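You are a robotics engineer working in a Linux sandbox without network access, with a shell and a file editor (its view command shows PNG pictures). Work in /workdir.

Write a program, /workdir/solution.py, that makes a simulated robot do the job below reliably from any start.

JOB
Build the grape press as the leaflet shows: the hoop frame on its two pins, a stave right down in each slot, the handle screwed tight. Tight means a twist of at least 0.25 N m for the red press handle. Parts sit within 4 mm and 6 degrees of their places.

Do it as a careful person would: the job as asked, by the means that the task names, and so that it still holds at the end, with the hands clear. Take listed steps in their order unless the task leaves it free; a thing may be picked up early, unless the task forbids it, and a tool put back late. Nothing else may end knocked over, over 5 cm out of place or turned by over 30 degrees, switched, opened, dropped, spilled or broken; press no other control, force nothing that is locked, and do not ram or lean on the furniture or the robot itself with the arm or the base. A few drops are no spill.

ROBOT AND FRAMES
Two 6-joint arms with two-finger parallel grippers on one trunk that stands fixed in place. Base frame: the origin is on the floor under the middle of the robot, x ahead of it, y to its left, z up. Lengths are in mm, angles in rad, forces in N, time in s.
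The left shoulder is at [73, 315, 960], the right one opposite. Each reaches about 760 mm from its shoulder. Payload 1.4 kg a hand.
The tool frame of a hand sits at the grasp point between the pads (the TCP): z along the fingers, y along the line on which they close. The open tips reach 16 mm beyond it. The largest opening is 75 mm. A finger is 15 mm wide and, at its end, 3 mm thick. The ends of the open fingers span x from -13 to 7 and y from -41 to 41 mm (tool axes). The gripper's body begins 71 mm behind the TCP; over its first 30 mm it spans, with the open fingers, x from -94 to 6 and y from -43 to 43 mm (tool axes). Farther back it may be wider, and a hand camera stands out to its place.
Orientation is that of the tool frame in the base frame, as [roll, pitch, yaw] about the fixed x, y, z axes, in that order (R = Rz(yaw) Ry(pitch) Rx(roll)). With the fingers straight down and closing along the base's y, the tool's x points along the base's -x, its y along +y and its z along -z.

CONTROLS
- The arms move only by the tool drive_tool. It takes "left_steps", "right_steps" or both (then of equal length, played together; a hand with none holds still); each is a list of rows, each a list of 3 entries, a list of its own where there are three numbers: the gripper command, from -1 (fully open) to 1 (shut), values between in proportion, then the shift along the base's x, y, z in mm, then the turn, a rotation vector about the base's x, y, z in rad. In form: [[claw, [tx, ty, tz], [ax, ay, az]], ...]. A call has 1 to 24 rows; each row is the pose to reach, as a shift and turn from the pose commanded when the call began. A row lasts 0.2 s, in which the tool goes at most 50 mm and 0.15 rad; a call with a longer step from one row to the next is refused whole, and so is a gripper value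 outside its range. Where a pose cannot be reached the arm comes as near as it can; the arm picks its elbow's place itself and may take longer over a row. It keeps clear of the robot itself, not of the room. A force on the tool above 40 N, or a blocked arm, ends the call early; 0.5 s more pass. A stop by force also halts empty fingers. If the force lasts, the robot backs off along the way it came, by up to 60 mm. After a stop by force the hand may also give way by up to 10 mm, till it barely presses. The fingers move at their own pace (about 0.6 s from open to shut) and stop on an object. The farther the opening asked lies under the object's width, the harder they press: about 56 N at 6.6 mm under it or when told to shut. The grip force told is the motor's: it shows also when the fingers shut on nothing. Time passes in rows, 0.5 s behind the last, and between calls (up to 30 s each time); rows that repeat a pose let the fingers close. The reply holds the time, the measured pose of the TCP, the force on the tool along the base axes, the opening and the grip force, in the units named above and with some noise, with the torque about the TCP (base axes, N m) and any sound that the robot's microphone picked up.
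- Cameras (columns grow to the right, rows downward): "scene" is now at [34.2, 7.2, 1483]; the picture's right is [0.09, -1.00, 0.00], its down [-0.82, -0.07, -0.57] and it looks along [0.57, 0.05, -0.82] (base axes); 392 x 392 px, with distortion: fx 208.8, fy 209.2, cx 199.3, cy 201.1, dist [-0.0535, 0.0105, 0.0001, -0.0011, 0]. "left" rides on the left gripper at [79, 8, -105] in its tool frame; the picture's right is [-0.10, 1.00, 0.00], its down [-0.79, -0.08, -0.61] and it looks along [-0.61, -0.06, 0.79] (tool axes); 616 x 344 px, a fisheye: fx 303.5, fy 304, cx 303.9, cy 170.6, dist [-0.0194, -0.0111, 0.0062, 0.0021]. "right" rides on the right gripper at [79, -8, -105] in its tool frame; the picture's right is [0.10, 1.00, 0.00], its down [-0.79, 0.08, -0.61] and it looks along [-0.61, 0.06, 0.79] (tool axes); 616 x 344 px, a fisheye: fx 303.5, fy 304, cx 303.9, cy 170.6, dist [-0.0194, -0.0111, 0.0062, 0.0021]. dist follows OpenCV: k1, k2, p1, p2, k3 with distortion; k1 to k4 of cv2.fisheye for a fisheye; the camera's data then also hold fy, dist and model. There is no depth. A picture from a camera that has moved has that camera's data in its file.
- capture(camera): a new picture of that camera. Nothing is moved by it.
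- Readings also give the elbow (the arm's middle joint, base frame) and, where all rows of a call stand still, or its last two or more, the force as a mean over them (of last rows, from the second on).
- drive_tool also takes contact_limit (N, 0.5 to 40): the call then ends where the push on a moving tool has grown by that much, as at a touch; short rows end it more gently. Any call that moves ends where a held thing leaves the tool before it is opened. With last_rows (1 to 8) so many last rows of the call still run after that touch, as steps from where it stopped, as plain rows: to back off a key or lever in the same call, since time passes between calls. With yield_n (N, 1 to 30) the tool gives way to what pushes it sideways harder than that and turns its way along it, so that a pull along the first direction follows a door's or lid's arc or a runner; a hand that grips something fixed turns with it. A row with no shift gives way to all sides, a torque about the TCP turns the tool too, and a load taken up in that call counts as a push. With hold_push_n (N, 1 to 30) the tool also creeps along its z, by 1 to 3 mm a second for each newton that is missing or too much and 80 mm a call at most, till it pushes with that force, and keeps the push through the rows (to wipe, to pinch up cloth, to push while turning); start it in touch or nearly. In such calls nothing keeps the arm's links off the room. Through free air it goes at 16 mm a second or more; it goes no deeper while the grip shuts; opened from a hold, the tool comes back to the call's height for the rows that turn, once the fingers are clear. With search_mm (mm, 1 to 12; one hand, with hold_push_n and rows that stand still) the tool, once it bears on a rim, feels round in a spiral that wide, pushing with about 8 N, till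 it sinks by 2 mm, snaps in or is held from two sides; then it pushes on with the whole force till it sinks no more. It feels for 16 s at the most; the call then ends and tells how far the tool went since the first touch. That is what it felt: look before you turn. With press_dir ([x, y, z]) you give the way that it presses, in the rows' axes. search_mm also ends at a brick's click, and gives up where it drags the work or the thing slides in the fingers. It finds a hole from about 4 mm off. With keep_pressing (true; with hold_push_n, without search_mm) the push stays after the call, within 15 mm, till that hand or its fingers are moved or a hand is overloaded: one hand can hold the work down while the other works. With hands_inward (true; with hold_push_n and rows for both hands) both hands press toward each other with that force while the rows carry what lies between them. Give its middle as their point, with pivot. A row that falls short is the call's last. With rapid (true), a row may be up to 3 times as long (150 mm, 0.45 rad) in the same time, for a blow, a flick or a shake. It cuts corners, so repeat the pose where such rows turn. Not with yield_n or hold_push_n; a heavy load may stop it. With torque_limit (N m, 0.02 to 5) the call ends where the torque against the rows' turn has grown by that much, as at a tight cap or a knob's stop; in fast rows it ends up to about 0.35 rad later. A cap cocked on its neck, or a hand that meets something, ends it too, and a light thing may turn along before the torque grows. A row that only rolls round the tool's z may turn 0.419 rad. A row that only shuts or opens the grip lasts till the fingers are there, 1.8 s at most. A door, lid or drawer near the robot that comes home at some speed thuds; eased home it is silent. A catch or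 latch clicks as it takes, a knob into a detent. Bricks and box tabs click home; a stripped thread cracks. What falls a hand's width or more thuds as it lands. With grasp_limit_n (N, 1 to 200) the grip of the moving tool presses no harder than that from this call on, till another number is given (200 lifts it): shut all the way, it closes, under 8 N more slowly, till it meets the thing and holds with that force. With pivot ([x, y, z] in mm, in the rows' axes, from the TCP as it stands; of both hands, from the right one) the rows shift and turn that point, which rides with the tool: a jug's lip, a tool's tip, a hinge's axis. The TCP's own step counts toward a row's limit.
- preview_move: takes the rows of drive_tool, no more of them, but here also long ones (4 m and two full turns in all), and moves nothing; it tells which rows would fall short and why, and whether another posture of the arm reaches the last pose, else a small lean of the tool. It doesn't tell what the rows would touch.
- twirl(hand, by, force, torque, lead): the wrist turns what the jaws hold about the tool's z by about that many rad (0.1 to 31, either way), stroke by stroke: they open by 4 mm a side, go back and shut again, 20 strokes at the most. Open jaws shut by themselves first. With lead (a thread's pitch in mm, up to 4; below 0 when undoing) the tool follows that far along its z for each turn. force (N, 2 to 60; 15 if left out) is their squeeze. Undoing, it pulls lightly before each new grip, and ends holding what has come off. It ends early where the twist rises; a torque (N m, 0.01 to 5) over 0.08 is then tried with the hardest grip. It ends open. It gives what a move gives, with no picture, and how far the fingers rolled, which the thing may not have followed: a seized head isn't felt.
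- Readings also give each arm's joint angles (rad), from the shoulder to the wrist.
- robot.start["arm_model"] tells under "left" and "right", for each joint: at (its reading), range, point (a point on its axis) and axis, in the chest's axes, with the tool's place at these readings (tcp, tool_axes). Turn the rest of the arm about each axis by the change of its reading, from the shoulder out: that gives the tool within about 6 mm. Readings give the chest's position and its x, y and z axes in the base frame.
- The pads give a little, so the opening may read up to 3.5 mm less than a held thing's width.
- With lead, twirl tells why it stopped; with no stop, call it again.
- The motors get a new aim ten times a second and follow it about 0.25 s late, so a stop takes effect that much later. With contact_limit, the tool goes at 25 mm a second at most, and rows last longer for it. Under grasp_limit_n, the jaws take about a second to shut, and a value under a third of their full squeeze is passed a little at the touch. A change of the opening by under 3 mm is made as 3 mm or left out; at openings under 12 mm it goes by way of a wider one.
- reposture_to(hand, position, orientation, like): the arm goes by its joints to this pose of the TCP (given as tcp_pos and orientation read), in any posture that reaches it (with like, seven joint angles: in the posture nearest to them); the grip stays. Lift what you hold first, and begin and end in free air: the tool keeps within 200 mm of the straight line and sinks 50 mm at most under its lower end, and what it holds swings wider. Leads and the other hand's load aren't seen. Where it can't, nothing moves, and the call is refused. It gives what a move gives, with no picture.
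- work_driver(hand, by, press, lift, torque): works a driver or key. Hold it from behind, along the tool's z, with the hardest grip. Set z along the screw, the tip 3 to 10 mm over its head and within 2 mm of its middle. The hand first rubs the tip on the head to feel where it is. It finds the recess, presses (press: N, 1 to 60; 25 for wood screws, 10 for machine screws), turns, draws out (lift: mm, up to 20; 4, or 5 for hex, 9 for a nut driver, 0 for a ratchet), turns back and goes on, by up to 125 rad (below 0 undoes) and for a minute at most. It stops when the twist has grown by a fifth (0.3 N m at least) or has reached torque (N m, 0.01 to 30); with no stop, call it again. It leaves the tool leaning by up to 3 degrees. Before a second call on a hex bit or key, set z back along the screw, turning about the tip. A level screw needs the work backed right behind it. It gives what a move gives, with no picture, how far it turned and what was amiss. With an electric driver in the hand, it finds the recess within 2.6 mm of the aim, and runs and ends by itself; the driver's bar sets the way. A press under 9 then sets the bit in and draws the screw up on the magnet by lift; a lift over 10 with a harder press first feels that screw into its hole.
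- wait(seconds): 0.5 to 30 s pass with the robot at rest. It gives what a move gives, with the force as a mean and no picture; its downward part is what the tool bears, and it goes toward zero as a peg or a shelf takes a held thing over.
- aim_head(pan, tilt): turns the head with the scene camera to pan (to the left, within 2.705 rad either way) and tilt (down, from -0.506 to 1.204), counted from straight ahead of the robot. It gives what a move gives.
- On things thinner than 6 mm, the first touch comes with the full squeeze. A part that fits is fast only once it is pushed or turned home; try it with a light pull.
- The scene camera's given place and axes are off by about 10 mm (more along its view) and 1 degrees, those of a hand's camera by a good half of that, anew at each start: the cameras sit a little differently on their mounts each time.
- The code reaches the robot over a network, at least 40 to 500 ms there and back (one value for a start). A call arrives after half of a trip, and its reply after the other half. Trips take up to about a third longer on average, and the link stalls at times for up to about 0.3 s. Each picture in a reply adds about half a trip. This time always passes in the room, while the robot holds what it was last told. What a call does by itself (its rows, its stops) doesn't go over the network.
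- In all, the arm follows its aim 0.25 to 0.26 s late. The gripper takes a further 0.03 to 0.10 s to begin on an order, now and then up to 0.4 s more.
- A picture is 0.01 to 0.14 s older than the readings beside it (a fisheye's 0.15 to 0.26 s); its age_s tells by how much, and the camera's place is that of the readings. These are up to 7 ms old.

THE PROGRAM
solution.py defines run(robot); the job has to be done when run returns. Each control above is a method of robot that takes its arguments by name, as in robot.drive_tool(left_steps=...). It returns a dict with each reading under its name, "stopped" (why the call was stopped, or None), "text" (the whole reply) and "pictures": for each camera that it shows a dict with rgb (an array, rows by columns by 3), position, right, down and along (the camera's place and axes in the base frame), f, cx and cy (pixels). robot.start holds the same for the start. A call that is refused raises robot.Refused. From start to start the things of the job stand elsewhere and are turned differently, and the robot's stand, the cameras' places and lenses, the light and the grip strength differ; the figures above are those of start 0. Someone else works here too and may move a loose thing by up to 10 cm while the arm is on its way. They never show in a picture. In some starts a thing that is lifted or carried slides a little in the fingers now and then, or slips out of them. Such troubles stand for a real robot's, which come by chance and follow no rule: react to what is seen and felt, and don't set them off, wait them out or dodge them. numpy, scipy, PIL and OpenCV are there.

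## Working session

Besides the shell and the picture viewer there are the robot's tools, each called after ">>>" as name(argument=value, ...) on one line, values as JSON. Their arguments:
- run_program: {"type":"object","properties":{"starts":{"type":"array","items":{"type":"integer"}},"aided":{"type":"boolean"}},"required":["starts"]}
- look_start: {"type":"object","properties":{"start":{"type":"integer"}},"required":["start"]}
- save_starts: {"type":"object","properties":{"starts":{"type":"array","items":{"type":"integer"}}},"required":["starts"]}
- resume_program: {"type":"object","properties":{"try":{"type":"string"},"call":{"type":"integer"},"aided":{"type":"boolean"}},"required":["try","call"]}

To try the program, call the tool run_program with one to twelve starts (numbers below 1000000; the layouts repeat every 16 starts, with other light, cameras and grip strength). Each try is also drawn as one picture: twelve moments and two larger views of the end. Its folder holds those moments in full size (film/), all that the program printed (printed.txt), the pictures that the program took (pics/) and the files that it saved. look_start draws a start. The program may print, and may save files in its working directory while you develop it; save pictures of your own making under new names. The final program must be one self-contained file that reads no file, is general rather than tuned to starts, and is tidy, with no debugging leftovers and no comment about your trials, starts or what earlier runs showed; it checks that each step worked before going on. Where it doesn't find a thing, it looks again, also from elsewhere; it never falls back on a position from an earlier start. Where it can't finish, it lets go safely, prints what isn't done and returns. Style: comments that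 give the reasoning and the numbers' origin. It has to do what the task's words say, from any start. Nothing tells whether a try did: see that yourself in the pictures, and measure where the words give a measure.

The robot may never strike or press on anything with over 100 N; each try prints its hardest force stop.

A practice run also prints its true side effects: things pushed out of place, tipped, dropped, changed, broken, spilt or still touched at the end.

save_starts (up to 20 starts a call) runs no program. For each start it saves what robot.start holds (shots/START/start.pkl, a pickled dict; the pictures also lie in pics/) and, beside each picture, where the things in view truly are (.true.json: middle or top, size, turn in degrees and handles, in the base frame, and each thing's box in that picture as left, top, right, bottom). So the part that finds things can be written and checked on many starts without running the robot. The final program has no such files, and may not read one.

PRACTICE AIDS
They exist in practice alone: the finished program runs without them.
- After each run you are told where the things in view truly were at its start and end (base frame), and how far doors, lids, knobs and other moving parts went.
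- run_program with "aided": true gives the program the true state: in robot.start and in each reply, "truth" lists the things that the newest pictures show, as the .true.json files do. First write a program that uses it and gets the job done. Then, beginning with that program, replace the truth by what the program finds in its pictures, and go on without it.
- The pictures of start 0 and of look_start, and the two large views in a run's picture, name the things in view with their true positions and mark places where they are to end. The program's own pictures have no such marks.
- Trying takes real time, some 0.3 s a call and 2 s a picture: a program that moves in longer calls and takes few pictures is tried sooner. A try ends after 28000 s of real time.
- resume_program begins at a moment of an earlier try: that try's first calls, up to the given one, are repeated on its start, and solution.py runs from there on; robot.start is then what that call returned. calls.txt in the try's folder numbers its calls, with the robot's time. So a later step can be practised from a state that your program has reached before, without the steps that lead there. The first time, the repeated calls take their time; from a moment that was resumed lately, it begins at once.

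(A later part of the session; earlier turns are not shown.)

>>> run_program(starts=[176,177,178,180,185,186,187,188,189,191,182,179])

```text
start 176: the program ran to its end; ended at 1665 s after 779 calls; force stops 1, the hardest at 40 N; side effects: none; picture: runs/056_start176/film.png
truly, at the start (base frame, mm): grape press base middle [635.0, 61.0, 830.0], turned -88.0 degrees; steel strainer middle [707.0, -171.0, 751.0], turned -100.0 degrees; round pressing board middle [751.0, -352.0, 755.0], turned 110.0 degrees; pressing block middle [510.0, -376.0, 749.0], turned 18.0 degrees; pressing block middle [412.0, 48.0, 749.0], turned -118.0 degrees; pressing block middle [496.0, -135.0, 749.0], turned 86.0 degrees; brass thrust collar middle [557.0, -173.0, 751.0], turned 102.0 degrees; slotted hoop frame middle [629.0, 327.0, 782.0], turned -104.0 degrees; oak stave middle [435.0, 449.0, 802.0], turned -93.0 degrees; oak stave middle [432.0, 407.0, 802.0], turned -93.0 degrees; oak stave middle [430.0, 365.0, 802.0], turned -93.0 degrees; oak stave middle [428.0, 323.0, 802.0], turned -93.0 degrees; oak stave middle [425.0, 281.0, 802.0], turned -93.0 degrees; oak stave middle [423.0, 239.0, 802.0], turned -93.0 degrees; oak stave middle [487.0, 446.0, 802.0], turned -93.0 degrees; oak stave middle [484.0, 404.0, 802.0], turned -93.0 degrees
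truly, at the end (base frame, mm): grape press base middle [490.0, 59.0, 830.0], turned -87.0 degrees; round pressing board middle [499.0, 60.0, 811.0], turned 165.0 degrees; pressing block middle [500.0, 59.0, 853.0], turned 1.0 degrees; pressing block middle [499.0, 58.0, 871.0], turned -88.0 degrees; pressing block middle [499.0, 58.0, 835.0], turned 106.0 degrees; brass thrust collar middle [501.0, 58.0, 891.0], turned 126.0 degrees; slotted hoop frame middle [500.0, 59.0, 816.0], turned -87.0 degrees; oak stave middle [503.0, -9.0, 832.0], turned -177.0 degrees; oak stave middle [560.0, 28.0, 832.0], turned -117.0 degrees; oak stave middle [557.0, 96.0, 832.0], turned -57.0 degrees; oak stave middle [497.0, 127.0, 832.0], turned -177.0 degrees; oak stave middle [440.0, 90.0, 832.0], turned -117.0 degrees; oak stave middle [443.0, 23.0, 832.0], turned -57.0 degrees; oak stave middle [537.0, 2.0, 832.0], turned -147.0 degrees; oak stave middle [568.0, 62.0, 832.0], turned -87.0 degrees; oak stave middle [532.0, 120.0, 832.0], turned 153.0 degrees
collar: stopped in row 3 (right hand): the held thing left the tool; the commanded pose is now the measured one
The press is built.

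start 177: the program ran to its end; ended at 1771 s after 846 calls; force stops 0; side effects: none; picture: runs/056_start177/film.png
truly, at the start (base frame, mm): grape press base middle [658.0, 88.0, 830.0], turned -86.0 degrees; steel strainer middle [754.0, -110.0, 751.0], turned -83.0 degrees; round pressing board middle [732.0, -276.0, 755.0], turned -52.0 degrees; pressing block middle [621.0, -101.0, 749.0], turned -72.0 degrees; pressing block middle [521.0, -101.0, 749.0], turned -100.0 degrees; pressing block middle [456.0, -93.0, 749.0], turned 81.0 degrees; brass thrust collar middle [569.0, -322.0, 751.0], turned -170.0 degrees; slotted hoop frame middle [694.0, 389.0, 782.0], turned -69.0 degrees; oak stave middle [468.0, 490.0, 802.0], turned -86.0 degrees; oak stave middle [471.0, 448.0, 802.0], turned -86.0 degrees; oak stave middle [474.0, 406.0, 802.0], turned -86.0 degrees; oak stave middle [477.0, 364.0, 802.0], turned -86.0 degrees; oak stave middle [480.0, 322.0, 802.0], turned -86.0 degrees; oak stave middle [483.0, 280.0, 802.0], turned -86.0 degrees; oak stave middle [519.0, 493.0, 802.0], turned -86.0 degrees; oak stave middle [523.0, 452.0, 802.0], turned -86.0 degrees
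truly, at the end (base frame, mm): grape press base middle [537.0, 111.0, 830.0], turned -87.0 degrees; round pressing board middle [548.0, 113.0, 811.0], turned 2.0 degrees; pressing block middle [548.0, 113.0, 871.0], turned -87.0 degrees; pressing block middle [548.0, 113.0, 835.0], turned 93.0 degrees; pressing block middle [548.0, 112.0, 853.0], turned -177.0 degrees; brass thrust collar middle [548.0, 112.0, 891.0], turned -113.0 degrees; slotted hoop frame middle [548.0, 112.0, 816.0], turned -88.0 degrees; oak stave middle [550.0, 44.0, 832.0], turned -178.0 degrees; oak stave middle [608.0, 81.0, 832.0], turned -118.0 degrees; oak stave middle [605.0, 149.0, 832.0], turned -58.0 degrees; oak stave middle [579.0, 172.0, 832.0], turned 152.0 degrees; oak stave middle [488.0, 144.0, 832.0], turned -118.0 degrees; oak stave middle [490.0, 76.0, 832.0], turned -58.0 degrees; oak stave middle [584.0, 55.0, 832.0], turned -148.0 degrees; oak stave middle [615.0, 115.0, 832.0], turned -87.0 degrees; oak stave middle [545.0, 180.0, 832.0], turned -178.0 degrees
The press is built.

start 178: the program ran to its end; ended at 1283 s after 653 calls; force stops 0; side effects: none; picture: runs/056_start178/film.png
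truly, at the start (base frame, mm): grape press base middle [494.0, 52.0, 830.0], turned -96.0 degrees; steel strainer middle [563.0, -190.0, 751.0], turned -117.0 degrees; round pressing board middle [544.0, -385.0, 755.0], turned 178.0 degrees; pressing block middle [306.0, 70.0, 749.0], turned -83.0 degrees; pressing block middle [443.0, -150.0, 749.0], turned -101.0 degrees; pressing block middle [308.0, -155.0, 749.0], turned -89.0 degrees; brass thrust collar middle [406.0, -384.0, 751.0], turned -57.0 degrees; slotted hoop frame middle [544.0, 310.0, 782.0], turned -98.0 degrees; oak stave middle [340.0, 461.0, 802.0], turned -92.0 degrees; oak stave middle [338.0, 419.0, 802.0], turned -92.0 degrees; oak stave middle [337.0, 377.0, 802.0], turned -92.0 degrees; oak stave middle [335.0, 335.0, 802.0], turned -92.0 degrees; oak stave middle [334.0, 293.0, 802.0], turned -92.0 degrees; oak stave middle [332.0, 251.0, 802.0], turned -92.0 degrees; oak stave middle [392.0, 459.0, 802.0], turned -92.0 degrees; oak stave middle [390.0, 417.0, 802.0], turned -92.0 degrees
truly, at the end (base frame, mm): grape press base middle [430.0, 41.0, 830.0], turned -95.0 degrees; steel strainer middle [440.0, 40.0, 785.0], turned -87.0 degrees; round pressing board middle [440.0, 40.0, 811.0], turned -135.0 degrees; pressing block middle [441.0, 42.0, 871.0], turned -93.0 degrees; pressing block middle [441.0, 40.0, 835.0], turned -94.0 degrees; pressing block middle [440.0, 41.0, 853.0], turned -4.0 degrees; brass thrust collar middle [440.0, 41.0, 891.0], turned -4.0 degrees; slotted hoop frame middle [441.0, 40.0, 816.0], turned 85.0 degrees; oak stave middle [435.0, -27.0, 832.0], turned 175.0 degrees; oak stave middle [496.0, 2.0, 832.0], turned -125.0 degrees; oak stave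 middle [502.0, 70.0, 832.0], turned 115.0 degrees; oak stave middle [447.0, 108.0, 832.0], turned 175.0 degrees; oak stave middle [385.0, 79.0, 832.0], turned -125.0 degrees; oak stave middle [379.0, 12.0, 832.0], turned -65.0 degrees; oak stave middle [470.0, -21.0, 832.0], turned -155.0 degrees; oak stave middle [509.0, 35.0, 832.0], turned -95.0 degrees
The press is built.

start 180: the program ran to its end; ended at 2480 s after 1012 calls; force stops 0; side effects: none; picture: runs/056_start180/film.png
truly, at the start (base frame, mm): grape press base middle [486.0, 107.0, 830.0], turned -86.0 degrees; steel strainer middle [620.0, -127.0, 751.0], turned -91.0 degrees; round pressing board middle [624.0, -309.0, 755.0], turned -78.0 degrees; pressing block middle [452.0, -318.0, 749.0], turned -40.0 degrees; pressing block middle [426.0, -90.0, 749.0], turned -104.0 degrees; pressing block middle [343.0, -77.0, 749.0], turned -91.0 degrees; brass thrust collar middle [427.0, -196.0, 751.0], turned 65.0 degrees; slotted hoop frame middle [503.0, 393.0, 782.0], turned -92.0 degrees; oak stave middle [321.0, 510.0, 802.0], turned -90.0 degrees; oak stave middle [321.0, 468.0, 802.0], turned -90.0 degrees; oak stave middle [321.0, 426.0, 802.0], turned -90.0 degrees; oak stave middle [321.0, 384.0, 802.0], turned -90.0 degrees; oak stave middle [321.0, 342.0, 802.0], turned -90.0 degrees; oak stave middle [321.0, 300.0, 802.0], turned -90.0 degrees; oak stave middle [373.0, 510.0, 802.0], turned -90.0 degrees; oak stave middle [373.0, 468.0, 802.0], turned -90.0 degrees
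truly, at the end (base frame, mm): 
collar: stopped in row 6 (right hand): the held thing left the tool; the commanded pose is now the measured one
collar: not to be found: collar
collar: not to be found: collar
collar: not to be found: collar
collar: not to be found: collar
collar: not to be found: collar
ep, arguments): job.withdraw(); raise RuntimeError('gave up ' + name)
                                                               ^^^^^^^^^^^^^^^^^^^^^^^^^^^^^^^^^^^^^
RuntimeError: gave up collar

start 185: the program ran to its end; ended at 1264 s after 626 calls; force stops 0; side effects: none; picture: runs/056_start185/film.png
truly, at the start (base frame, mm): grape press base middle [409.0, -409.0, 830.0], turned -135.0 degrees; steel strainer middle [376.0, -654.0, 751.0], turned 42.0 degrees; round pressing board middle [282.0, -786.0, 755.0], turned 148.0 degrees; pressing block middle [252.0, -551.0, 749.0], turned 120.0 degrees; pressing block middle [122.0, -516.0, 749.0], turned 8.0 degrees; pressing block middle [253.0, -324.0, 749.0], turned -141.0 degrees; brass thrust collar middle [183.0, -636.0, 751.0], turned -36.0 degrees; slotted hoop frame middle [642.0, -267.0, 782.0], turned -152.0 degrees; oak stave middle [588.0, -17.0, 802.0], turned -132.0 degrees; oak stave middle [560.0, -49.0, 802.0], turned -132.0 degrees; oak stave middle [532.0, -80.0, 802.0], turned -132.0 degrees; oak stave middle [504.0, -111.0, 802.0], turned -132.0 degrees; oak stave middle [476.0, -142.0, 802.0], turned -132.0 degrees; oak stave middle [448.0, -174.0, 802.0], turned -132.0 degrees; oak stave middle [627.0, -52.0, 802.0], turned -132.0 degrees; oak stave middle [599.0, -83.0, 802.0], turned -132.0 degrees
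truly, at the end (base frame, mm): grape press base middle [410.0, -410.0, 830.0], turned -135.0 degrees; steel strainer middle [418.0, -418.0, 785.0], turned 83.0 degrees; round pressing board middle [416.0, -417.0, 811.0], turned -166.0 degrees; pressing block middle [417.0, -416.0, 853.0], turned 133.0 degrees; pressing block middle [416.0, -418.0, 871.0], turned 46.0 degrees; pressing block middle [417.0, -416.0, 835.0], turned 45.0 degrees; brass thrust collar middle [417.0, -417.0, 891.0], turned 9.0 degrees; slotted hoop frame middle [417.0, -417.0, 816.0], turned -135.0 degrees; oak stave middle [369.0, -465.0, 832.0], turned 135.0 degrees; oak stave middle [399.0, -483.0, 832.0], turned 165.0 degrees; oak stave middle [465.0, -465.0, 832.0], turned -135.0 degrees; oak stave middle [483.0, -399.0, 832.0], turned 105.0 degrees; oak stave middle [434.0, -351.0, 832.0], turned 165.0 degrees; oak stave middle [351.0, -400.0, 832.0], turned -104.0 degrees; oak stave middle [369.0, -369.0, 832.0], turned -135.0 degrees; oak stave middle [434.0, -483.0, 832.0], turned -165.0 degrees
The press is built.

start 186: the program ran to its end; ended at 1802 s after 855 calls; force stops 0; side effects: none; picture: runs/056_start186/film.png
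truly, at the start (base frame, mm): grape press base middle [527.0, -7.0, 830.0], turned -96.0 degrees; steel strainer middle [620.0, -208.0, 751.0], turned -97.0 degrees; round pressing board middle [702.0, -409.0, 755.0], turned -30.0 degrees; pressing block middle [499.0, -209.0, 749.0], turned -93.0 degrees; pressing block middle [434.0, -223.0, 749.0], turned -90.0 degrees; pressing block middle [350.0, -171.0, 749.0], turned 88.0 degrees; brass thrust collar middle [543.0, -335.0, 751.0], turned -169.0 degrees; slotted hoop frame middle [606.0, 295.0, 782.0], turned -95.0 degrees; oak stave middle [408.0, 384.0, 802.0], turned -90.0 degrees; oak stave middle [408.0, 342.0, 802.0], turned -90.0 degrees; oak stave middle [407.0, 300.0, 802.0], turned -90.0 degrees; oak stave middle [407.0, 258.0, 802.0], turned -90.0 degrees; oak stave middle [407.0, 216.0, 802.0], turned -90.0 degrees; oak stave middle [407.0, 174.0, 802.0], turned -90.0 degrees; oak stave middle [460.0, 384.0, 802.0], turned -90.0 degrees; oak stave middle [460.0, 342.0, 802.0], turned -90.0 degrees
truly, at the end (base frame, mm): grape press base middle [447.0, -4.0, 830.0], turned -94.0 degrees; steel strainer middle [457.0, -5.0, 785.0], turned -73.0 degrees; round pressing board middle [457.0, -5.0, 811.0], turned 18.0 degrees; pressing block middle [457.0, -5.0, 853.0], turned 176.0 degrees; pressing block middle [457.0, -3.0, 871.0], turned -93.0 degrees; pressing block middle [459.0, -3.0, 835.0], turned 88.0 degrees; brass thrust collar middle [457.0, -4.0, 891.0], turned -124.0 degrees; slotted hoop frame middle [458.0, -4.0, 816.0], turned -94.0 degrees; oak stave middle [453.0, -72.0, 832.0], turned 176.0 degrees; oak stave middle [514.0, -42.0, 832.0], turned -124.0 degrees; oak stave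 middle [519.0, 26.0, 832.0], turned -64.0 degrees; oak stave middle [496.0, 53.0, 832.0], turned -34.0 degrees; oak stave middle [402.0, 34.0, 832.0], turned -124.0 degrees; oak stave middle [397.0, -34.0, 832.0], turned -64.0 degrees; oak stave middle [488.0, -65.0, 832.0], turned -154.0 degrees; oak stave middle [526.0, -8.0, 832.0], turned -94.0 degrees
block 2: stopped in row 5 (right hand): the held thing left the tool; the commanded pose is now the measured one
block 2: stopped in row 6 (right hand): the held thing left the tool; the commanded pose is now the measured one
block 3: stopped in row 6 (right hand): the held thing left the tool; the commanded pose is now the measured one
stave 12: stopped in row 5 (left hand): the held thing left the tool; the commanded pose is now the measured one
The press is built.

start 187: the program ran to its end; ended at 370 s after 185 calls; force stops 0; side effects: none; picture: runs/056_start187/film.png
truly, at the start (base frame, mm): grape press base middle [586.0, -104.0, 830.0], turned -98.0 degrees; steel strainer middle [670.0, -305.0, 751.0], turned -90.0 degrees; round pressing board middle [757.0, -455.0, 755.0], turned 54.0 degrees; pressing block middle [554.0, -309.0, 749.0], turned -83.0 degrees; pressing block middle [498.0, -295.0, 749.0], turned -90.0 degrees; pressing block middle [420.0, -299.0, 749.0], turned 100.0 degrees; brass thrust collar middle [622.0, -464.0, 751.0], turned -73.0 degrees; slotted hoop frame middle [655.0, 157.0, 782.0], turned -95.0 degrees; oak stave middle [461.0, 312.0, 802.0], turned -93.0 degrees; oak stave middle [458.0, 270.0, 802.0], turned -93.0 degrees; oak stave middle [456.0, 228.0, 802.0], turned -93.0 degrees; oak stave middle [454.0, 186.0, 802.0], turned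 -93.0 degrees; oak stave middle [452.0, 144.0, 802.0], turned -93.0 degrees; oak stave middle [450.0, 102.0, 802.0], turned -93.0 degrees; oak stave middle [512.0, 309.0, 802.0], turned -93.0 degrees; oak stave middle [510.0, 267.0, 802.0], turned -93.0 degrees
truly, at the end (base frame, mm): grape press base middle [483.0, -66.0, 830.0], turned -104.0 degrees; steel strainer middle [493.0, -68.0, 785.0], turned -40.0 degrees; round pressing board middle [838.0, -504.0, 755.0], turned 31.0 degrees; pressing block middle [554.0, -309.0, 749.0], turned -83.0 degrees; pressing block middle [498.0, -295.0, 749.0], turned -90.0 degrees; pressing block middle [420.0, -299.0, 749.0], turned 100.0 degrees; brass thrust collar middle [752.0, -495.0, 751.0], turned 9.0 degrees; slotted hoop frame middle [655.0, 157.0, 782.0], turned -95.0 degrees; oak stave middle [461.0, 312.0, 802.0], turned -93.0 degrees; oak stave middle [458.0, 270.0, 802.0], turned -93.0 degrees; oak stave middle [456.0, 228.0, 802.0], turned -93.0 degrees; oak stave middle [454.0, 186.0, 802.0], turned -93.0 degrees; oak stave middle [452.0, 144.0, 802.0], turned -93.0 degrees; oak stave middle [450.0, 102.0, 802.0], turned -93.0 degrees; oak stave middle [512.0, 309.0, 802.0], turned -93.0 degrees; oak stave middle [510.0, 267.0, 802.0], turned -93.0 degrees
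board: the fingers missed the board
board: the fingers missed the board
board: the fingers missed the collar
board: the fingers missed the collar
board: the fingers missed the collar
board: no grip gets a board to its place
tep, arguments): job.withdraw(); raise RuntimeError('gave up ' + name)
                                                               ^^^^^^^^^^^^^^^^^^^^^^^^^^^^^^^^^^^^^
RuntimeError: gave up board

start 188: the program ran to its end; ended at 1725 s after 723 calls; force stops 0; side effects: none; picture: runs/056_start188/film.png
truly, at the start (base frame, mm): grape press base middle [476.0, -50.0, 830.0], turned -90.0 degrees; steel strainer middle [555.0, -268.0, 751.0], turned -88.0 degrees; round pressing board middle [640.0, -463.0, 755.0], turned -24.0 degrees; pressing block middle [659.0, -28.0, 749.0], turned -63.0 degrees; pressing block middle [394.0, -265.0, 749.0], turned -115.0 degrees; pressing block middle [308.0, -72.0, 749.0], turned 93.0 degrees; brass thrust collar middle [678.0, -342.0, 751.0], turned -121.0 degrees; slotted hoop frame middle [554.0, 218.0, 782.0], turned -93.0 degrees; oak stave middle [354.0, 343.0, 802.0], turned -95.0 degrees; oak stave middle [350.0, 302.0, 802.0], turned -95.0 degrees; oak stave middle [347.0, 260.0, 802.0], turned -95.0 degrees; oak stave middle [343.0, 218.0, 802.0], turned -95.0 degrees; oak stave middle [340.0, 176.0, 802.0], turned -95.0 degrees; oak stave middle [336.0, 134.0, 802.0], turned -95.0 degrees; oak stave middle [405.0, 339.0, 802.0], turned -95.0 degrees; oak stave middle [402.0, 297.0, 802.0], turned -95.0 degrees
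truly, at the end (base frame, mm): grape press base middle [404.0, -32.0, 830.0], turned -92.0 degrees; round pressing board middle [413.0, -33.0, 811.0], turned 30.0 degrees; pressing block middle [416.0, -31.0, 871.0], turned -91.0 degrees; pressing block middle [414.0, -32.0, 835.0], turned -91.0 degrees; pressing block middle [414.0, -31.0, 853.0], turned -2.0 degrees; brass thrust collar middle [678.0, -342.0, 751.0], turned -121.0 degrees; slotted hoop frame middle [415.0, -31.0, 816.0], turned -92.0 degrees; oak stave middle [413.0, -100.0, 832.0], turned 178.0 degrees; oak stave middle [472.0, -67.0, 832.0], turned -122.0 degrees; oak stave middle [482.0, -34.0, 832.0], turned -92.0 degrees; oak stave middle [451.0, 26.0, 832.0], turned -32.0 degrees; oak stave middle [383.0, 29.0, 832.0], turned -152.0 degrees; oak stave middle [347.0, -29.0, 832.0], turned -92.0 degrees; oak stave middle [447.0, -91.0, 832.0], turned -152.0 degrees; oak stave middle [473.0, 144.0, 745.0], turned -42.0 degrees; oak stave middle [475.0, 1.0, 832.0], turned -62.0 degrees
stave 4: stopped in row 13 (left hand): the held thing left the tool; the commanded pose is now the measured one
stave 12: no stave is to be found
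stave 12: no stave is to be found
stave 12: no stave is to be found
stave 12: no stave is to be found
stave 12: no stave is to be found
stave 12: no stave is to be found
, arguments): job.withdraw(); raise RuntimeError('gave up ' + name)
                                                               ^^^^^^^^^^^^^^^^^^^^^^^^^^^^^^^^^^^^^
RuntimeError: gave up stave 12

start 189: the program ran to its end; ended at 1434 s after 703 calls; force stops 0; side effects: none; picture: runs/056_start189/film.png
truly, at the start (base frame, mm): grape press base middle [530.0, 59.0, 830.0], turned -93.0 degrees; steel strainer middle [606.0, -188.0, 751.0], turned 96.0 degrees; round pressing board middle [595.0, -357.0, 755.0], turned -180.0 degrees; pressing block middle [483.0, -143.0, 749.0], turned -92.0 degrees; pressing block middle [396.0, -157.0, 749.0], turned -73.0 degrees; pressing block middle [313.0, -83.0, 749.0], turned -95.0 degrees; brass thrust collar middle [355.0, -254.0, 751.0], turned 13.0 degrees; slotted hoop frame middle [565.0, 329.0, 782.0], turned -91.0 degrees; oak stave middle [321.0, 440.0, 802.0], turned -87.0 degrees; oak stave middle [324.0, 398.0, 802.0], turned -87.0 degrees; oak stave middle [326.0, 356.0, 802.0], turned -87.0 degrees; oak stave middle [328.0, 314.0, 802.0], turned -87.0 degrees; oak stave middle [331.0, 272.0, 802.0], turned -87.0 degrees; oak stave middle [333.0, 230.0, 802.0], turned -87.0 degrees; oak stave middle [373.0, 443.0, 802.0], turned -87.0 degrees; oak stave middle [375.0, 401.0, 802.0], turned -87.0 degrees
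truly, at the end (base frame, mm): grape press base middle [432.0, 38.0, 830.0], turned -93.0 degrees; steel strainer middle [442.0, 37.0, 785.0], turned 125.0 degrees; round pressing board middle [442.0, 37.0, 811.0], turned -128.0 degrees; pressing block middle [443.0, 37.0, 853.0], turned 178.0 degrees; pressing block middle [445.0, 38.0, 871.0], turned -91.0 degrees; pressing block middle [442.0, 38.0, 835.0], turned -91.0 degrees; brass thrust collar middle [444.0, 37.0, 891.0], turned 46.0 degrees; slotted hoop frame middle [443.0, 38.0, 816.0], turned 87.0 degrees; oak stave middle [440.0, -30.0, 832.0], turned 177.0 degrees; oak stave middle [500.0, 2.0, 832.0], turned -123.0 degrees; oak stave middle [503.0, 69.0, 832.0], turned 118.0 degrees; oak stave middle [446.0, 106.0, 832.0], turned -3.0 degrees; oak stave middle [386.0, 75.0, 832.0], turned -122.0 degrees; oak stave middle [383.0, 7.0, 832.0], turned -63.0 degrees; oak stave middle [474.0, -22.0, 832.0], turned -153.0 degrees; oak stave middle [511.0, 35.0, 832.0], turned -93.0 degrees
The press is built.

start 191: the program ran to its end; ended at 1513 s after 771 calls; force stops 0; side effects: none; picture: runs/056_start191/film.png
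truly, at the start (base frame, mm): grape press base middle [520.0, 97.0, 830.0], turned -96.0 degrees; steel strainer middle [633.0, -109.0, 751.0], turned -96.0 degrees; round pressing board middle [665.0, -349.0, 755.0], turned 72.0 degrees; pressing block middle [552.0, -234.0, 749.0], turned -172.0 degrees; pressing block middle [496.0, -93.0, 749.0], turned -127.0 degrees; pressing block middle [389.0, -116.0, 749.0], turned -73.0 degrees; brass thrust collar middle [386.0, -243.0, 751.0], turned 110.0 degrees; slotted hoop frame middle [605.0, 374.0, 782.0], turned -96.0 degrees; oak stave middle [385.0, 529.0, 802.0], turned -88.0 degrees; oak stave middle [387.0, 487.0, 802.0], turned -88.0 degrees; oak stave middle [388.0, 445.0, 802.0], turned -88.0 degrees; oak stave middle [389.0, 403.0, 802.0], turned -88.0 degrees; oak stave middle [390.0, 361.0, 802.0], turned -88.0 degrees; oak stave middle [391.0, 319.0, 802.0], turned -88.0 degrees; oak stave middle [437.0, 530.0, 802.0], turned -88.0 degrees; oak stave middle [439.0, 488.0, 802.0], turned -88.0 degrees
truly, at the end (base frame, mm): grape press base middle [431.0, 35.0, 830.0], turned -98.0 degrees; steel strainer middle [441.0, 33.0, 785.0], turned -79.0 degrees; round pressing board middle [441.0, 33.0, 811.0], turned 107.0 degrees; pressing block middle [441.0, 32.0, 853.0], turned 173.0 degrees; pressing block middle [442.0, 32.0, 835.0], turned -99.0 degrees; pressing block middle [442.0, 32.0, 871.0], turned -97.0 degrees; brass thrust collar middle [443.0, 33.0, 891.0], turned 139.0 degrees; slotted hoop frame middle [441.0, 33.0, 816.0], turned 82.0 degrees; oak stave middle [432.0, -34.0, 832.0], turned 172.0 degrees; oak stave middle [495.0, -8.0, 832.0], turned -128.0 degrees; oak stave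 middle [505.0, 59.0, 832.0], turned 112.0 degrees; oak stave middle [451.0, 101.0, 832.0], turned 172.0 degrees; oak stave middle [388.0, 75.0, 832.0], turned -128.0 degrees; oak stave middle [379.0, 8.0, 832.0], turned -68.0 degrees; oak stave middle [467.0, -30.0, 832.0], turned -158.0 degrees; oak stave middle [509.0, 24.0, 832.0], turned -98.0 degrees
board: stopped in row 1 (right hand): the held thing left the tool; the commanded pose is now the measured one
handle tight: the handle did not stand up to the push
The press is built.

start 182: the program ran to its end; ended at 1345 s after 713 calls; force stops 0; side effects: none; picture: runs/056_start182/film.png
truly, at the start (base frame, mm): grape press base middle [479.0, 3.0, 830.0], turned -87.0 degrees; steel strainer middle [622.0, -216.0, 751.0], turned -93.0 degrees; round pressing board middle [600.0, -350.0, 755.0], turned -90.0 degrees; pressing block middle [745.0, -374.0, 749.0], turned 125.0 degrees; pressing block middle [382.0, -182.0, 749.0], turned -94.0 degrees; pressing block middle [448.0, -310.0, 749.0], turned -82.0 degrees; brass thrust collar middle [515.0, -209.0, 751.0], turned 67.0 degrees; slotted hoop frame middle [566.0, 287.0, 782.0], turned -96.0 degrees; oak stave middle [371.0, 402.0, 802.0], turned -90.0 degrees; oak stave middle [371.0, 360.0, 802.0], turned -90.0 degrees; oak stave middle [371.0, 318.0, 802.0], turned -90.0 degrees; oak stave middle [371.0, 276.0, 802.0], turned -90.0 degrees; oak stave middle [371.0, 234.0, 802.0], turned -90.0 degrees; oak stave middle [371.0, 192.0, 802.0], turned -90.0 degrees; oak stave middle [423.0, 402.0, 802.0], turned -90.0 degrees; oak stave middle [423.0, 360.0, 802.0], turned -90.0 degrees
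truly, at the end (base frame, mm): grape press base middle [452.0, 5.0, 830.0], turned -88.0 degrees; steel strainer middle [462.0, 5.0, 785.0], turned -70.0 degrees; round pressing board middle [462.0, 5.0, 811.0], turned -54.0 degrees; pressing block middle [463.0, 6.0, 871.0], turned -87.0 degrees; pressing block middle [464.0, 5.0, 835.0], turned -86.0 degrees; pressing block middle [463.0, 6.0, 853.0], turned 1.0 degrees; brass thrust collar middle [463.0, 6.0, 891.0], turned 96.0 degrees; slotted hoop frame middle [463.0, 6.0, 816.0], turned -88.0 degrees; oak stave middle [466.0, -62.0, 832.0], turned -178.0 degrees; oak stave middle [523.0, -26.0, 832.0], turned -118.0 degrees; oak stave middle [520.0, 42.0, 832.0], turned 122.0 degrees; oak stave middle [461.0, 74.0, 832.0], turned -178.0 degrees; oak stave middle [403.0, 38.0, 832.0], turned -118.0 degrees; oak stave middle [406.0, -30.0, 832.0], turned -58.0 degrees; oak stave middle [499.0, -51.0, 832.0], turned -148.0 degrees; oak stave middle [531.0, 9.0, 832.0], turned -88.0 degrees
The press is built.

start 179: the program ran to its end; ended at 1348 s after 715 calls; force stops 0; side effects: none; picture: runs/056_start179/film.png
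truly, at the start (base frame, mm): grape press base middle [573.0, 50.0, 830.0], turned -92.0 degrees; steel strainer middle [632.0, -168.0, 751.0], turned -90.0 degrees; round pressing board middle [674.0, -317.0, 755.0], turned -89.0 degrees; pressing block middle [736.0, -188.0, 749.0], turned -96.0 degrees; pressing block middle [544.0, -409.0, 749.0], turned -111.0 degrees; pressing block middle [455.0, -247.0, 749.0], turned -3.0 degrees; brass thrust collar middle [522.0, -111.0, 751.0], turned -147.0 degrees; slotted hoop frame middle [664.0, 348.0, 782.0], turned -75.0 degrees; oak stave middle [413.0, 473.0, 802.0], turned -85.0 degrees; oak stave middle [417.0, 431.0, 802.0], turned -85.0 degrees; oak stave middle [420.0, 390.0, 802.0], turned -85.0 degrees; oak stave middle [424.0, 348.0, 802.0], turned -85.0 degrees; oak stave middle [427.0, 306.0, 802.0], turned -85.0 degrees; oak stave middle [431.0, 264.0, 802.0], turned -85.0 degrees; oak stave middle [465.0, 478.0, 802.0], turned -85.0 degrees; oak stave middle [469.0, 436.0, 802.0], turned -85.0 degrees
truly, at the end (base frame, mm): grape press base middle [491.0, 60.0, 830.0], turned -96.0 degrees; round pressing board middle [501.0, 58.0, 811.0], turned -53.0 degrees; pressing block middle [501.0, 60.0, 871.0], turned -98.0 degrees; pressing block middle [501.0, 60.0, 853.0], turned 174.0 degrees; pressing block middle [501.0, 58.0, 835.0], turned 84.0 degrees; brass thrust collar middle [501.0, 59.0, 891.0], turned -130.0 degrees; slotted hoop frame middle [501.0, 59.0, 816.0], turned -96.0 degrees; oak stave middle [494.0, -9.0, 832.0], turned 174.0 degrees; oak stave middle [556.0, 19.0, 832.0], turned -125.0 degrees; oak stave middle [563.0, 87.0, 832.0], turned -66.0 degrees; oak stave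 middle [508.0, 127.0, 832.0], turned 174.0 degrees; oak stave middle [446.0, 99.0, 832.0], turned -126.0 degrees; oak stave middle [440.0, 31.0, 832.0], turned -66.0 degrees; oak stave middle [529.0, -3.0, 832.0], turned -156.0 degrees; oak stave middle [568.0, 52.0, 832.0], turned -96.0 degrees; oak stave middle [541.0, 114.0, 832.0], turned 144.0 degrees
The press is built.
```

```bash
cd /workdir; cat dev/hooks.py; ls runs/056_start187 | head -50
```

```text
# ================= development hooks (not part of the final program) =================
import pickle, time, os, sys, traceback, io
np.set_printoptions(precision=1, suppress=True, linewidth=200)
DEV = dict(fits=[], n=0, robot=None, calls=0, truth=None, clock=0.0, log=open('log.txt', 'w'))
def say(*a):
    print('%6.1f c%d' % (DEV['clock'], DEV['calls']), *a, file=DEV['log'], flush=True)
_print = print
def print(*a, **k):
    if 'file' not in k: say('PRINT', *a)
    _print(*a, **k)
class Spy:
    def __init__(s, robot): s.r = robot; s.start = robot.start; s.Refused = robot.Refused
    def __getattr__(s, name):
        f = getattr(s.r, name)
        def g(**k):
            r = f(**k); DEV['calls'] += 1; DEV['clock'] = r.get('clock', DEV['clock']); DEV['reply'] = r if 'left_force' in r else DEV.get('reply')
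            if r.get('truth'): DEV['truth'] = r['truth']
            DEV['fresh'] = r.get('truth')
            if name == 'capture':
                pic = dict(r['pictures'][k['camera']]); DEV['pic'] = pic
            if 'out of reach' in r.get('text', ''): say('SHORT', [l for l in r['text'].split('\n') if 'out of reach' in l])
            if r.get('stopped') or 'sound' in r or 'heard' in r.get('text', ''): say('REPLY', name, str(r.get('stopped'))[:60], [(r[s + '_tcp_pos'], r[s + '_force']) for s in ('left', 'right') if s + '_steps' in k], {k: v for k, v in r.items() if 'sound' in k or 'heard' in k}, [l for l in r['text'].split('\n') if 'heard' in l or 'sound' in l])
            return r
        return g
def dev_draw(view, bodies, screens, s=2):
    im = cv2.resize(view.rgb[:, :, ::-1], None, fx=s, fy=s, interpolation=cv2.INTER_CUBIC); im = (255 * (im / 255.) ** .75).astype(np.uint8)
    for b in bodies:
        P, _ = visible_edges(view, b, screens)
        for u in view.project(apply(b.T, P)): cv2.circle(im, (int(((u[0] + .5) * s - .5) * 16), int(((u[1] + .5) * s - .5) * 16)), 14, (0, 255, 0) if b.match > 0.45 else (255, 0, 255), -1, cv2.LINE_AA, 4)
    return np.ascontiguousarray(im[::-1, ::-1]) if view.fisheye else im
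class Pick(pickle.Pickler):
    def persistent_id(s, o):
        if isinstance(o, Spy): return 'robot'
        if isinstance(o, Shape):
            return next(('shape ' + k for k, v in SHAPES.items() if v is o), 'hand')
        if isinstance(o, type) and globals().get(o.__name__) is o and o.__module__ == World.__module__: return 'class ' + o.__name__
        if isinstance(o, np.ndarray) and o.size > 100000: return 'none'
class Unpick(pickle.Unpickler):
    def persistent_load(s, k):
        if k == 'robot': return DEV['robot']
        if k == 'hand': return hand_shape(OPEN)
        if k == 'none': return None
        return SHAPES[k[6:]] if k.startswith('shape') else globals()[k[6:]]
def dump(o, fn):
    with open(fn, 'wb') as f: Pick(f).dump(o)
def dev_true(b, s, a):
    tr = DEV.get('fresh') or []; B = [t for t in tr if 'base' in t['name']]; S = [t for t in tr if 'oak stave' in t['name'] and np.linalg.norm(np.array(t['centre']) - s.middle) < 30]
    if not (B and S): return []
    yaw = np.radians(B[0][[k for k in B[0] if 'turn' in k or 'yaw' in k][0]]); c = np.array(B[0]['centre']) + 11.0 * toward(yaw + np.pi / 2); c[2] = 740
    return ['TRUE mid', rot_z(-a - yaw) @ (np.array(S[0]['centre']) - c) - [68, 0, 176], 'tilt', S[0].get('tilt'), 'yaw %.0f' % wrap(S[0][[k for k in S[0] if 'turn' in k or 'yaw' in k][0]] - np.degrees(yaw + a) - 90, 180)]
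_look, _measure, _settle, _slide, _choose, _open = World.look, World.measure, Arm.settle, Arm.slide, choose_grip, Arm.open_to
def look(self, arm, *singles, **k):
    DEV['n'] += 1; DEV['m'] = []
    view, seen = _look(self, arm, *singles, **k)
    os.makedirs('ov', exist_ok=True)
    cv2.imwrite('ov/%03d.jpg' % DEV['n'], dev_draw(view, self.bodies, self.screens()))
    say('look', DEV['n'], arm.side if arm else 'scene', ' '.join(DEV['m']))
    if singles and singles[0].kind == 'stave' and singles[0].parent in self.arms and self.all('base'):
        b, s = self.one('base'), singles[0]; p = apply(inv(b.T), s.at); a = np.round(bearing(p) / (np.pi / 6)) * np.pi / 6
        if np.hypot(*p[:2]) < 100:
            say('  foot r/t/z', rot_z(-a) @ p - [68, 0, 118], 'mid', rot_z(-a) @ apply(inv(b.T), s.middle) - [68, 0, 176], 'yaw %.1f' % np.degrees(wrap(s.yaw - b.yaw - a - np.pi / 2, np.pi)), *dev_true(b, s, a))
    return view, seen
_try = World.try_fit
def try_fit(self, view, group):
    r = _try(self, view, group); DEV['fits'].append((r[0], sum(x.seen for x in group), [(x.seen, x.match) for x in group])); return r
World.try_fit = try_fit
def measure(self, view, group, *a, **k):
    DEV['fits'] = []; b = group[0]; T0 = inv(view.T) @ b.T; ok = _measure(self, view, group, *a, **k); s = step_between(view.T @ T0, b.T)
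    f = DEV['fits']; wide = int(len(f) > 1 and f[1][0] > max(f[0][0], .4) + .06)
    DEV.setdefault('m', []).append('%s%s:%s%.2f/%d(%.1f,%.1f)' % ('' if ok else '!', b.kind[:4].replace('hand', b.kind[:5]), '%.2f>>' % f[0][0] if wide else '', f[wide][0], f[wide][1], np.linalg.norm(s[:3]), np.degrees(np.linalg.norm(s[3:]))))
    return ok
def settle(self, T, *a, **k):
    c = DEV['calls']; _settle(self, T, *a, **k); s = step_between(self.T, T)
    say('  settle', self.side, DEV['calls'] - c, 'at', self.at, 'miss', s[:3], s[3:] * 1e3, 'lag', (self.aim - self.q) * 1e3)
def slide(self, by, *a, **k):
    r = _slide(self, by, *a, **k); say('  slide', np.array(by), 'short', r, 'F', DEV['reply'][self.side + '_force'], 'lag', (self.aim - self.q) * 1e3); return r
def open_to(self, w):
    _open(self, w); say('  grip', w, '->', self.width, 'at', self.at)
def choose_grip(world, arms, part, place, *a, **k):
    t = time.process_time(); g = _choose(world, arms, part, place, *a, **k)
    if g and not a and not k: say('grip', part.kind, g.arm.side, 'hold', np.array(g.hold), 'tilt %.0f' % np.degrees(np.arccos(-g.G[2, 2])), 'turns %.0f %.0f' % (np.degrees(g.turn), np.degrees(g.place_turn)), '%.1fs' % (time.process_time() - t))
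    return g
World.look, World.measure, Arm.settle, Arm.slide, Arm.open_to = look, measure, settle, slide, open_to
_wg = Arm.wiggle
def wiggle(self, p):
    c = DEV['calls']; r = _wg(self, p)
    if DEV['calls'] > c: say('  WIGGLE', DEV['calls'] - c, r)
    return r
Arm.wiggle = wiggle
_misfit = misfit
def misfit(part, place):
    r = _misfit(part, place); say('MISFIT', part.kind, 'high %.1f tilt %.1f turn %.1f' % (r[0], np.degrees(r[1]), np.degrees(r[2])), 'xy', (part.local - place.local)[:2, 3]); return r
_follow = Arm.follow
def follow(self, path, wrench=NO_WRENCH, hold=1):
    _follow(self, path, wrench, hold)
    if np.abs(np.asarray(wrench).reshape(-1, 6)[-1, :3]).max() > 3.1: say('  push', np.asarray(wrench).reshape(-1, 6)[-1, :3], 'at', self.at, 'short', self.shortfall(), 'F', DEV['reply'][self.side + '_force'])
Arm.follow = follow
_touch = choose_touch
def choose_touch(*a, **k):
    r = _touch(*a, **k); say('touch', r and (r[0].side, r[1][:3, 3], 'tilt %.0f' % np.degrees(np.arccos(-r[1][2, 2])), r[2])); return r
_locate = World.locate
def locate(self, view, body, middle, radius):
    p = body.at.copy(); r = _locate(self, view, body, middle, radius); say('  locate', body.kind, r, p[:2], '->', body.at[:2], 'yaw %.0f' % np.degrees(body.yaw)); return r
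World.locate = locate
_orient = World.orient
def orient(self, view, body):
    y, t = body.yaw, time.process_time(); M = []; global ramp
    r = _orient(self, view, body); say('  orient', body.kind, r, '%.0f -> %.0f' % (np.degrees(y), np.degrees(body.yaw)), DEV.get('merits'), '%.1fs' % (time.process_time() - t)); return r
World.orient = orient
_drive = Arm.drive
def drive(self, steps, **o):
    _drive(self, steps, **o)
    if o: say('  HP', len(steps), self.at, 'tilt %.0f' % np.degrees(np.arccos(-self.T[2, 2])), 'w', self.width, DEV['reply'][self.side + '_force'])
Arm.drive = drive
_ca = Job.crank_angle
def crank_angle(self, arm):
    a = _ca(self, arm); s = apply(arm.T, CRANK) - self.base.at
    if DEV.get('ca') != DEV['calls']: DEV['ca'] = DEV['calls']; say('  crank %.0f lag %.0f r %.0f z %.1f' % (np.degrees(a), np.degrees(wrap(a - bearing(apply(arm.pose_at(arm.aim), CRANK) - self.base.at))), np.hypot(*s[:2]), s[2] - HANDLE_ARM_Z), DEV['reply'][arm.side + '_force'])
    return a
Job.crank_angle = crank_angle
_pw = Hands.post_watcher
def post_watcher(self, arm):
    w = _pw(self, arm); d = w and arm.load.at - apply(w.T, CAMERA)
    say('  watcher', w and 'far %.0f across %.2f elev %.0f' % (np.linalg.norm(d), abs(toward(bearing(d)) @ arm.T[:3, 1]), np.degrees(np.arcsin(-unit(d)[2])))); return w
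Hands.post_watcher = post_watcher
def dev_start(robot, resume=None):
    DEV['robot'] = Spy(robot)
    if resume is None: return Job(DEV['robot']), 0
    with open(resume, 'rb') as f: job, k, DEV['calls'], DEV['n'] = Unpick(f).load()
    job.world.note(robot.start)
    for a in job.arms: a.in_step = False
    if not hasattr(job.world, 'unturned'): job.world.unturned = set(); job.__dict__.pop('base', None)
    if not hasattr(job.world, 'sure'): job.world.sure, job.world.ghosts, job.grip = set(job.world.bodies), [], None; k += (k > 7) + (k > 19)
    return job, k
def dev_run(robot, resume=None, last=99, skip=(), then=None):
    job, first = dev_start(robot, resume)
    try:
        for k, (name, step, arguments) in enumerate(job.steps()):
            if first <= k <= last and k not in skip:
                dump((job, k, DEV['calls'], DEV['n']), 'ck%02d.pkl' % k); say('=====', k, name)
                if not job.attempt(name, step, arguments): job.withdraw(); raise RuntimeError('gave up ' + name)
        if last >= first: dump((job, min(last, k) + 1, DEV['calls'], DEV['n']), 'ck%02d.pkl' % (min(last, k) + 1)); say('===== end')
        if then: then(job)
        elif last > 30: job.withdraw(); print('The press is built.')
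    except Exception:
        say(traceback.format_exc()); _print(traceback.format_exc()[-200:]); dump((job, k, DEV['calls'], DEV['n']), 'fail.pkl'); say('===== FAIL')
        for c in ('left', 'right', 'scene'): robot.capture(camera=c)
calls.txt
ck00.pkl
ck01.pkl
ck02.pkl
ck03.pkl
fail.pkl
film
film.png
log.txt
ov
pics
printed.txt
solution.py
```

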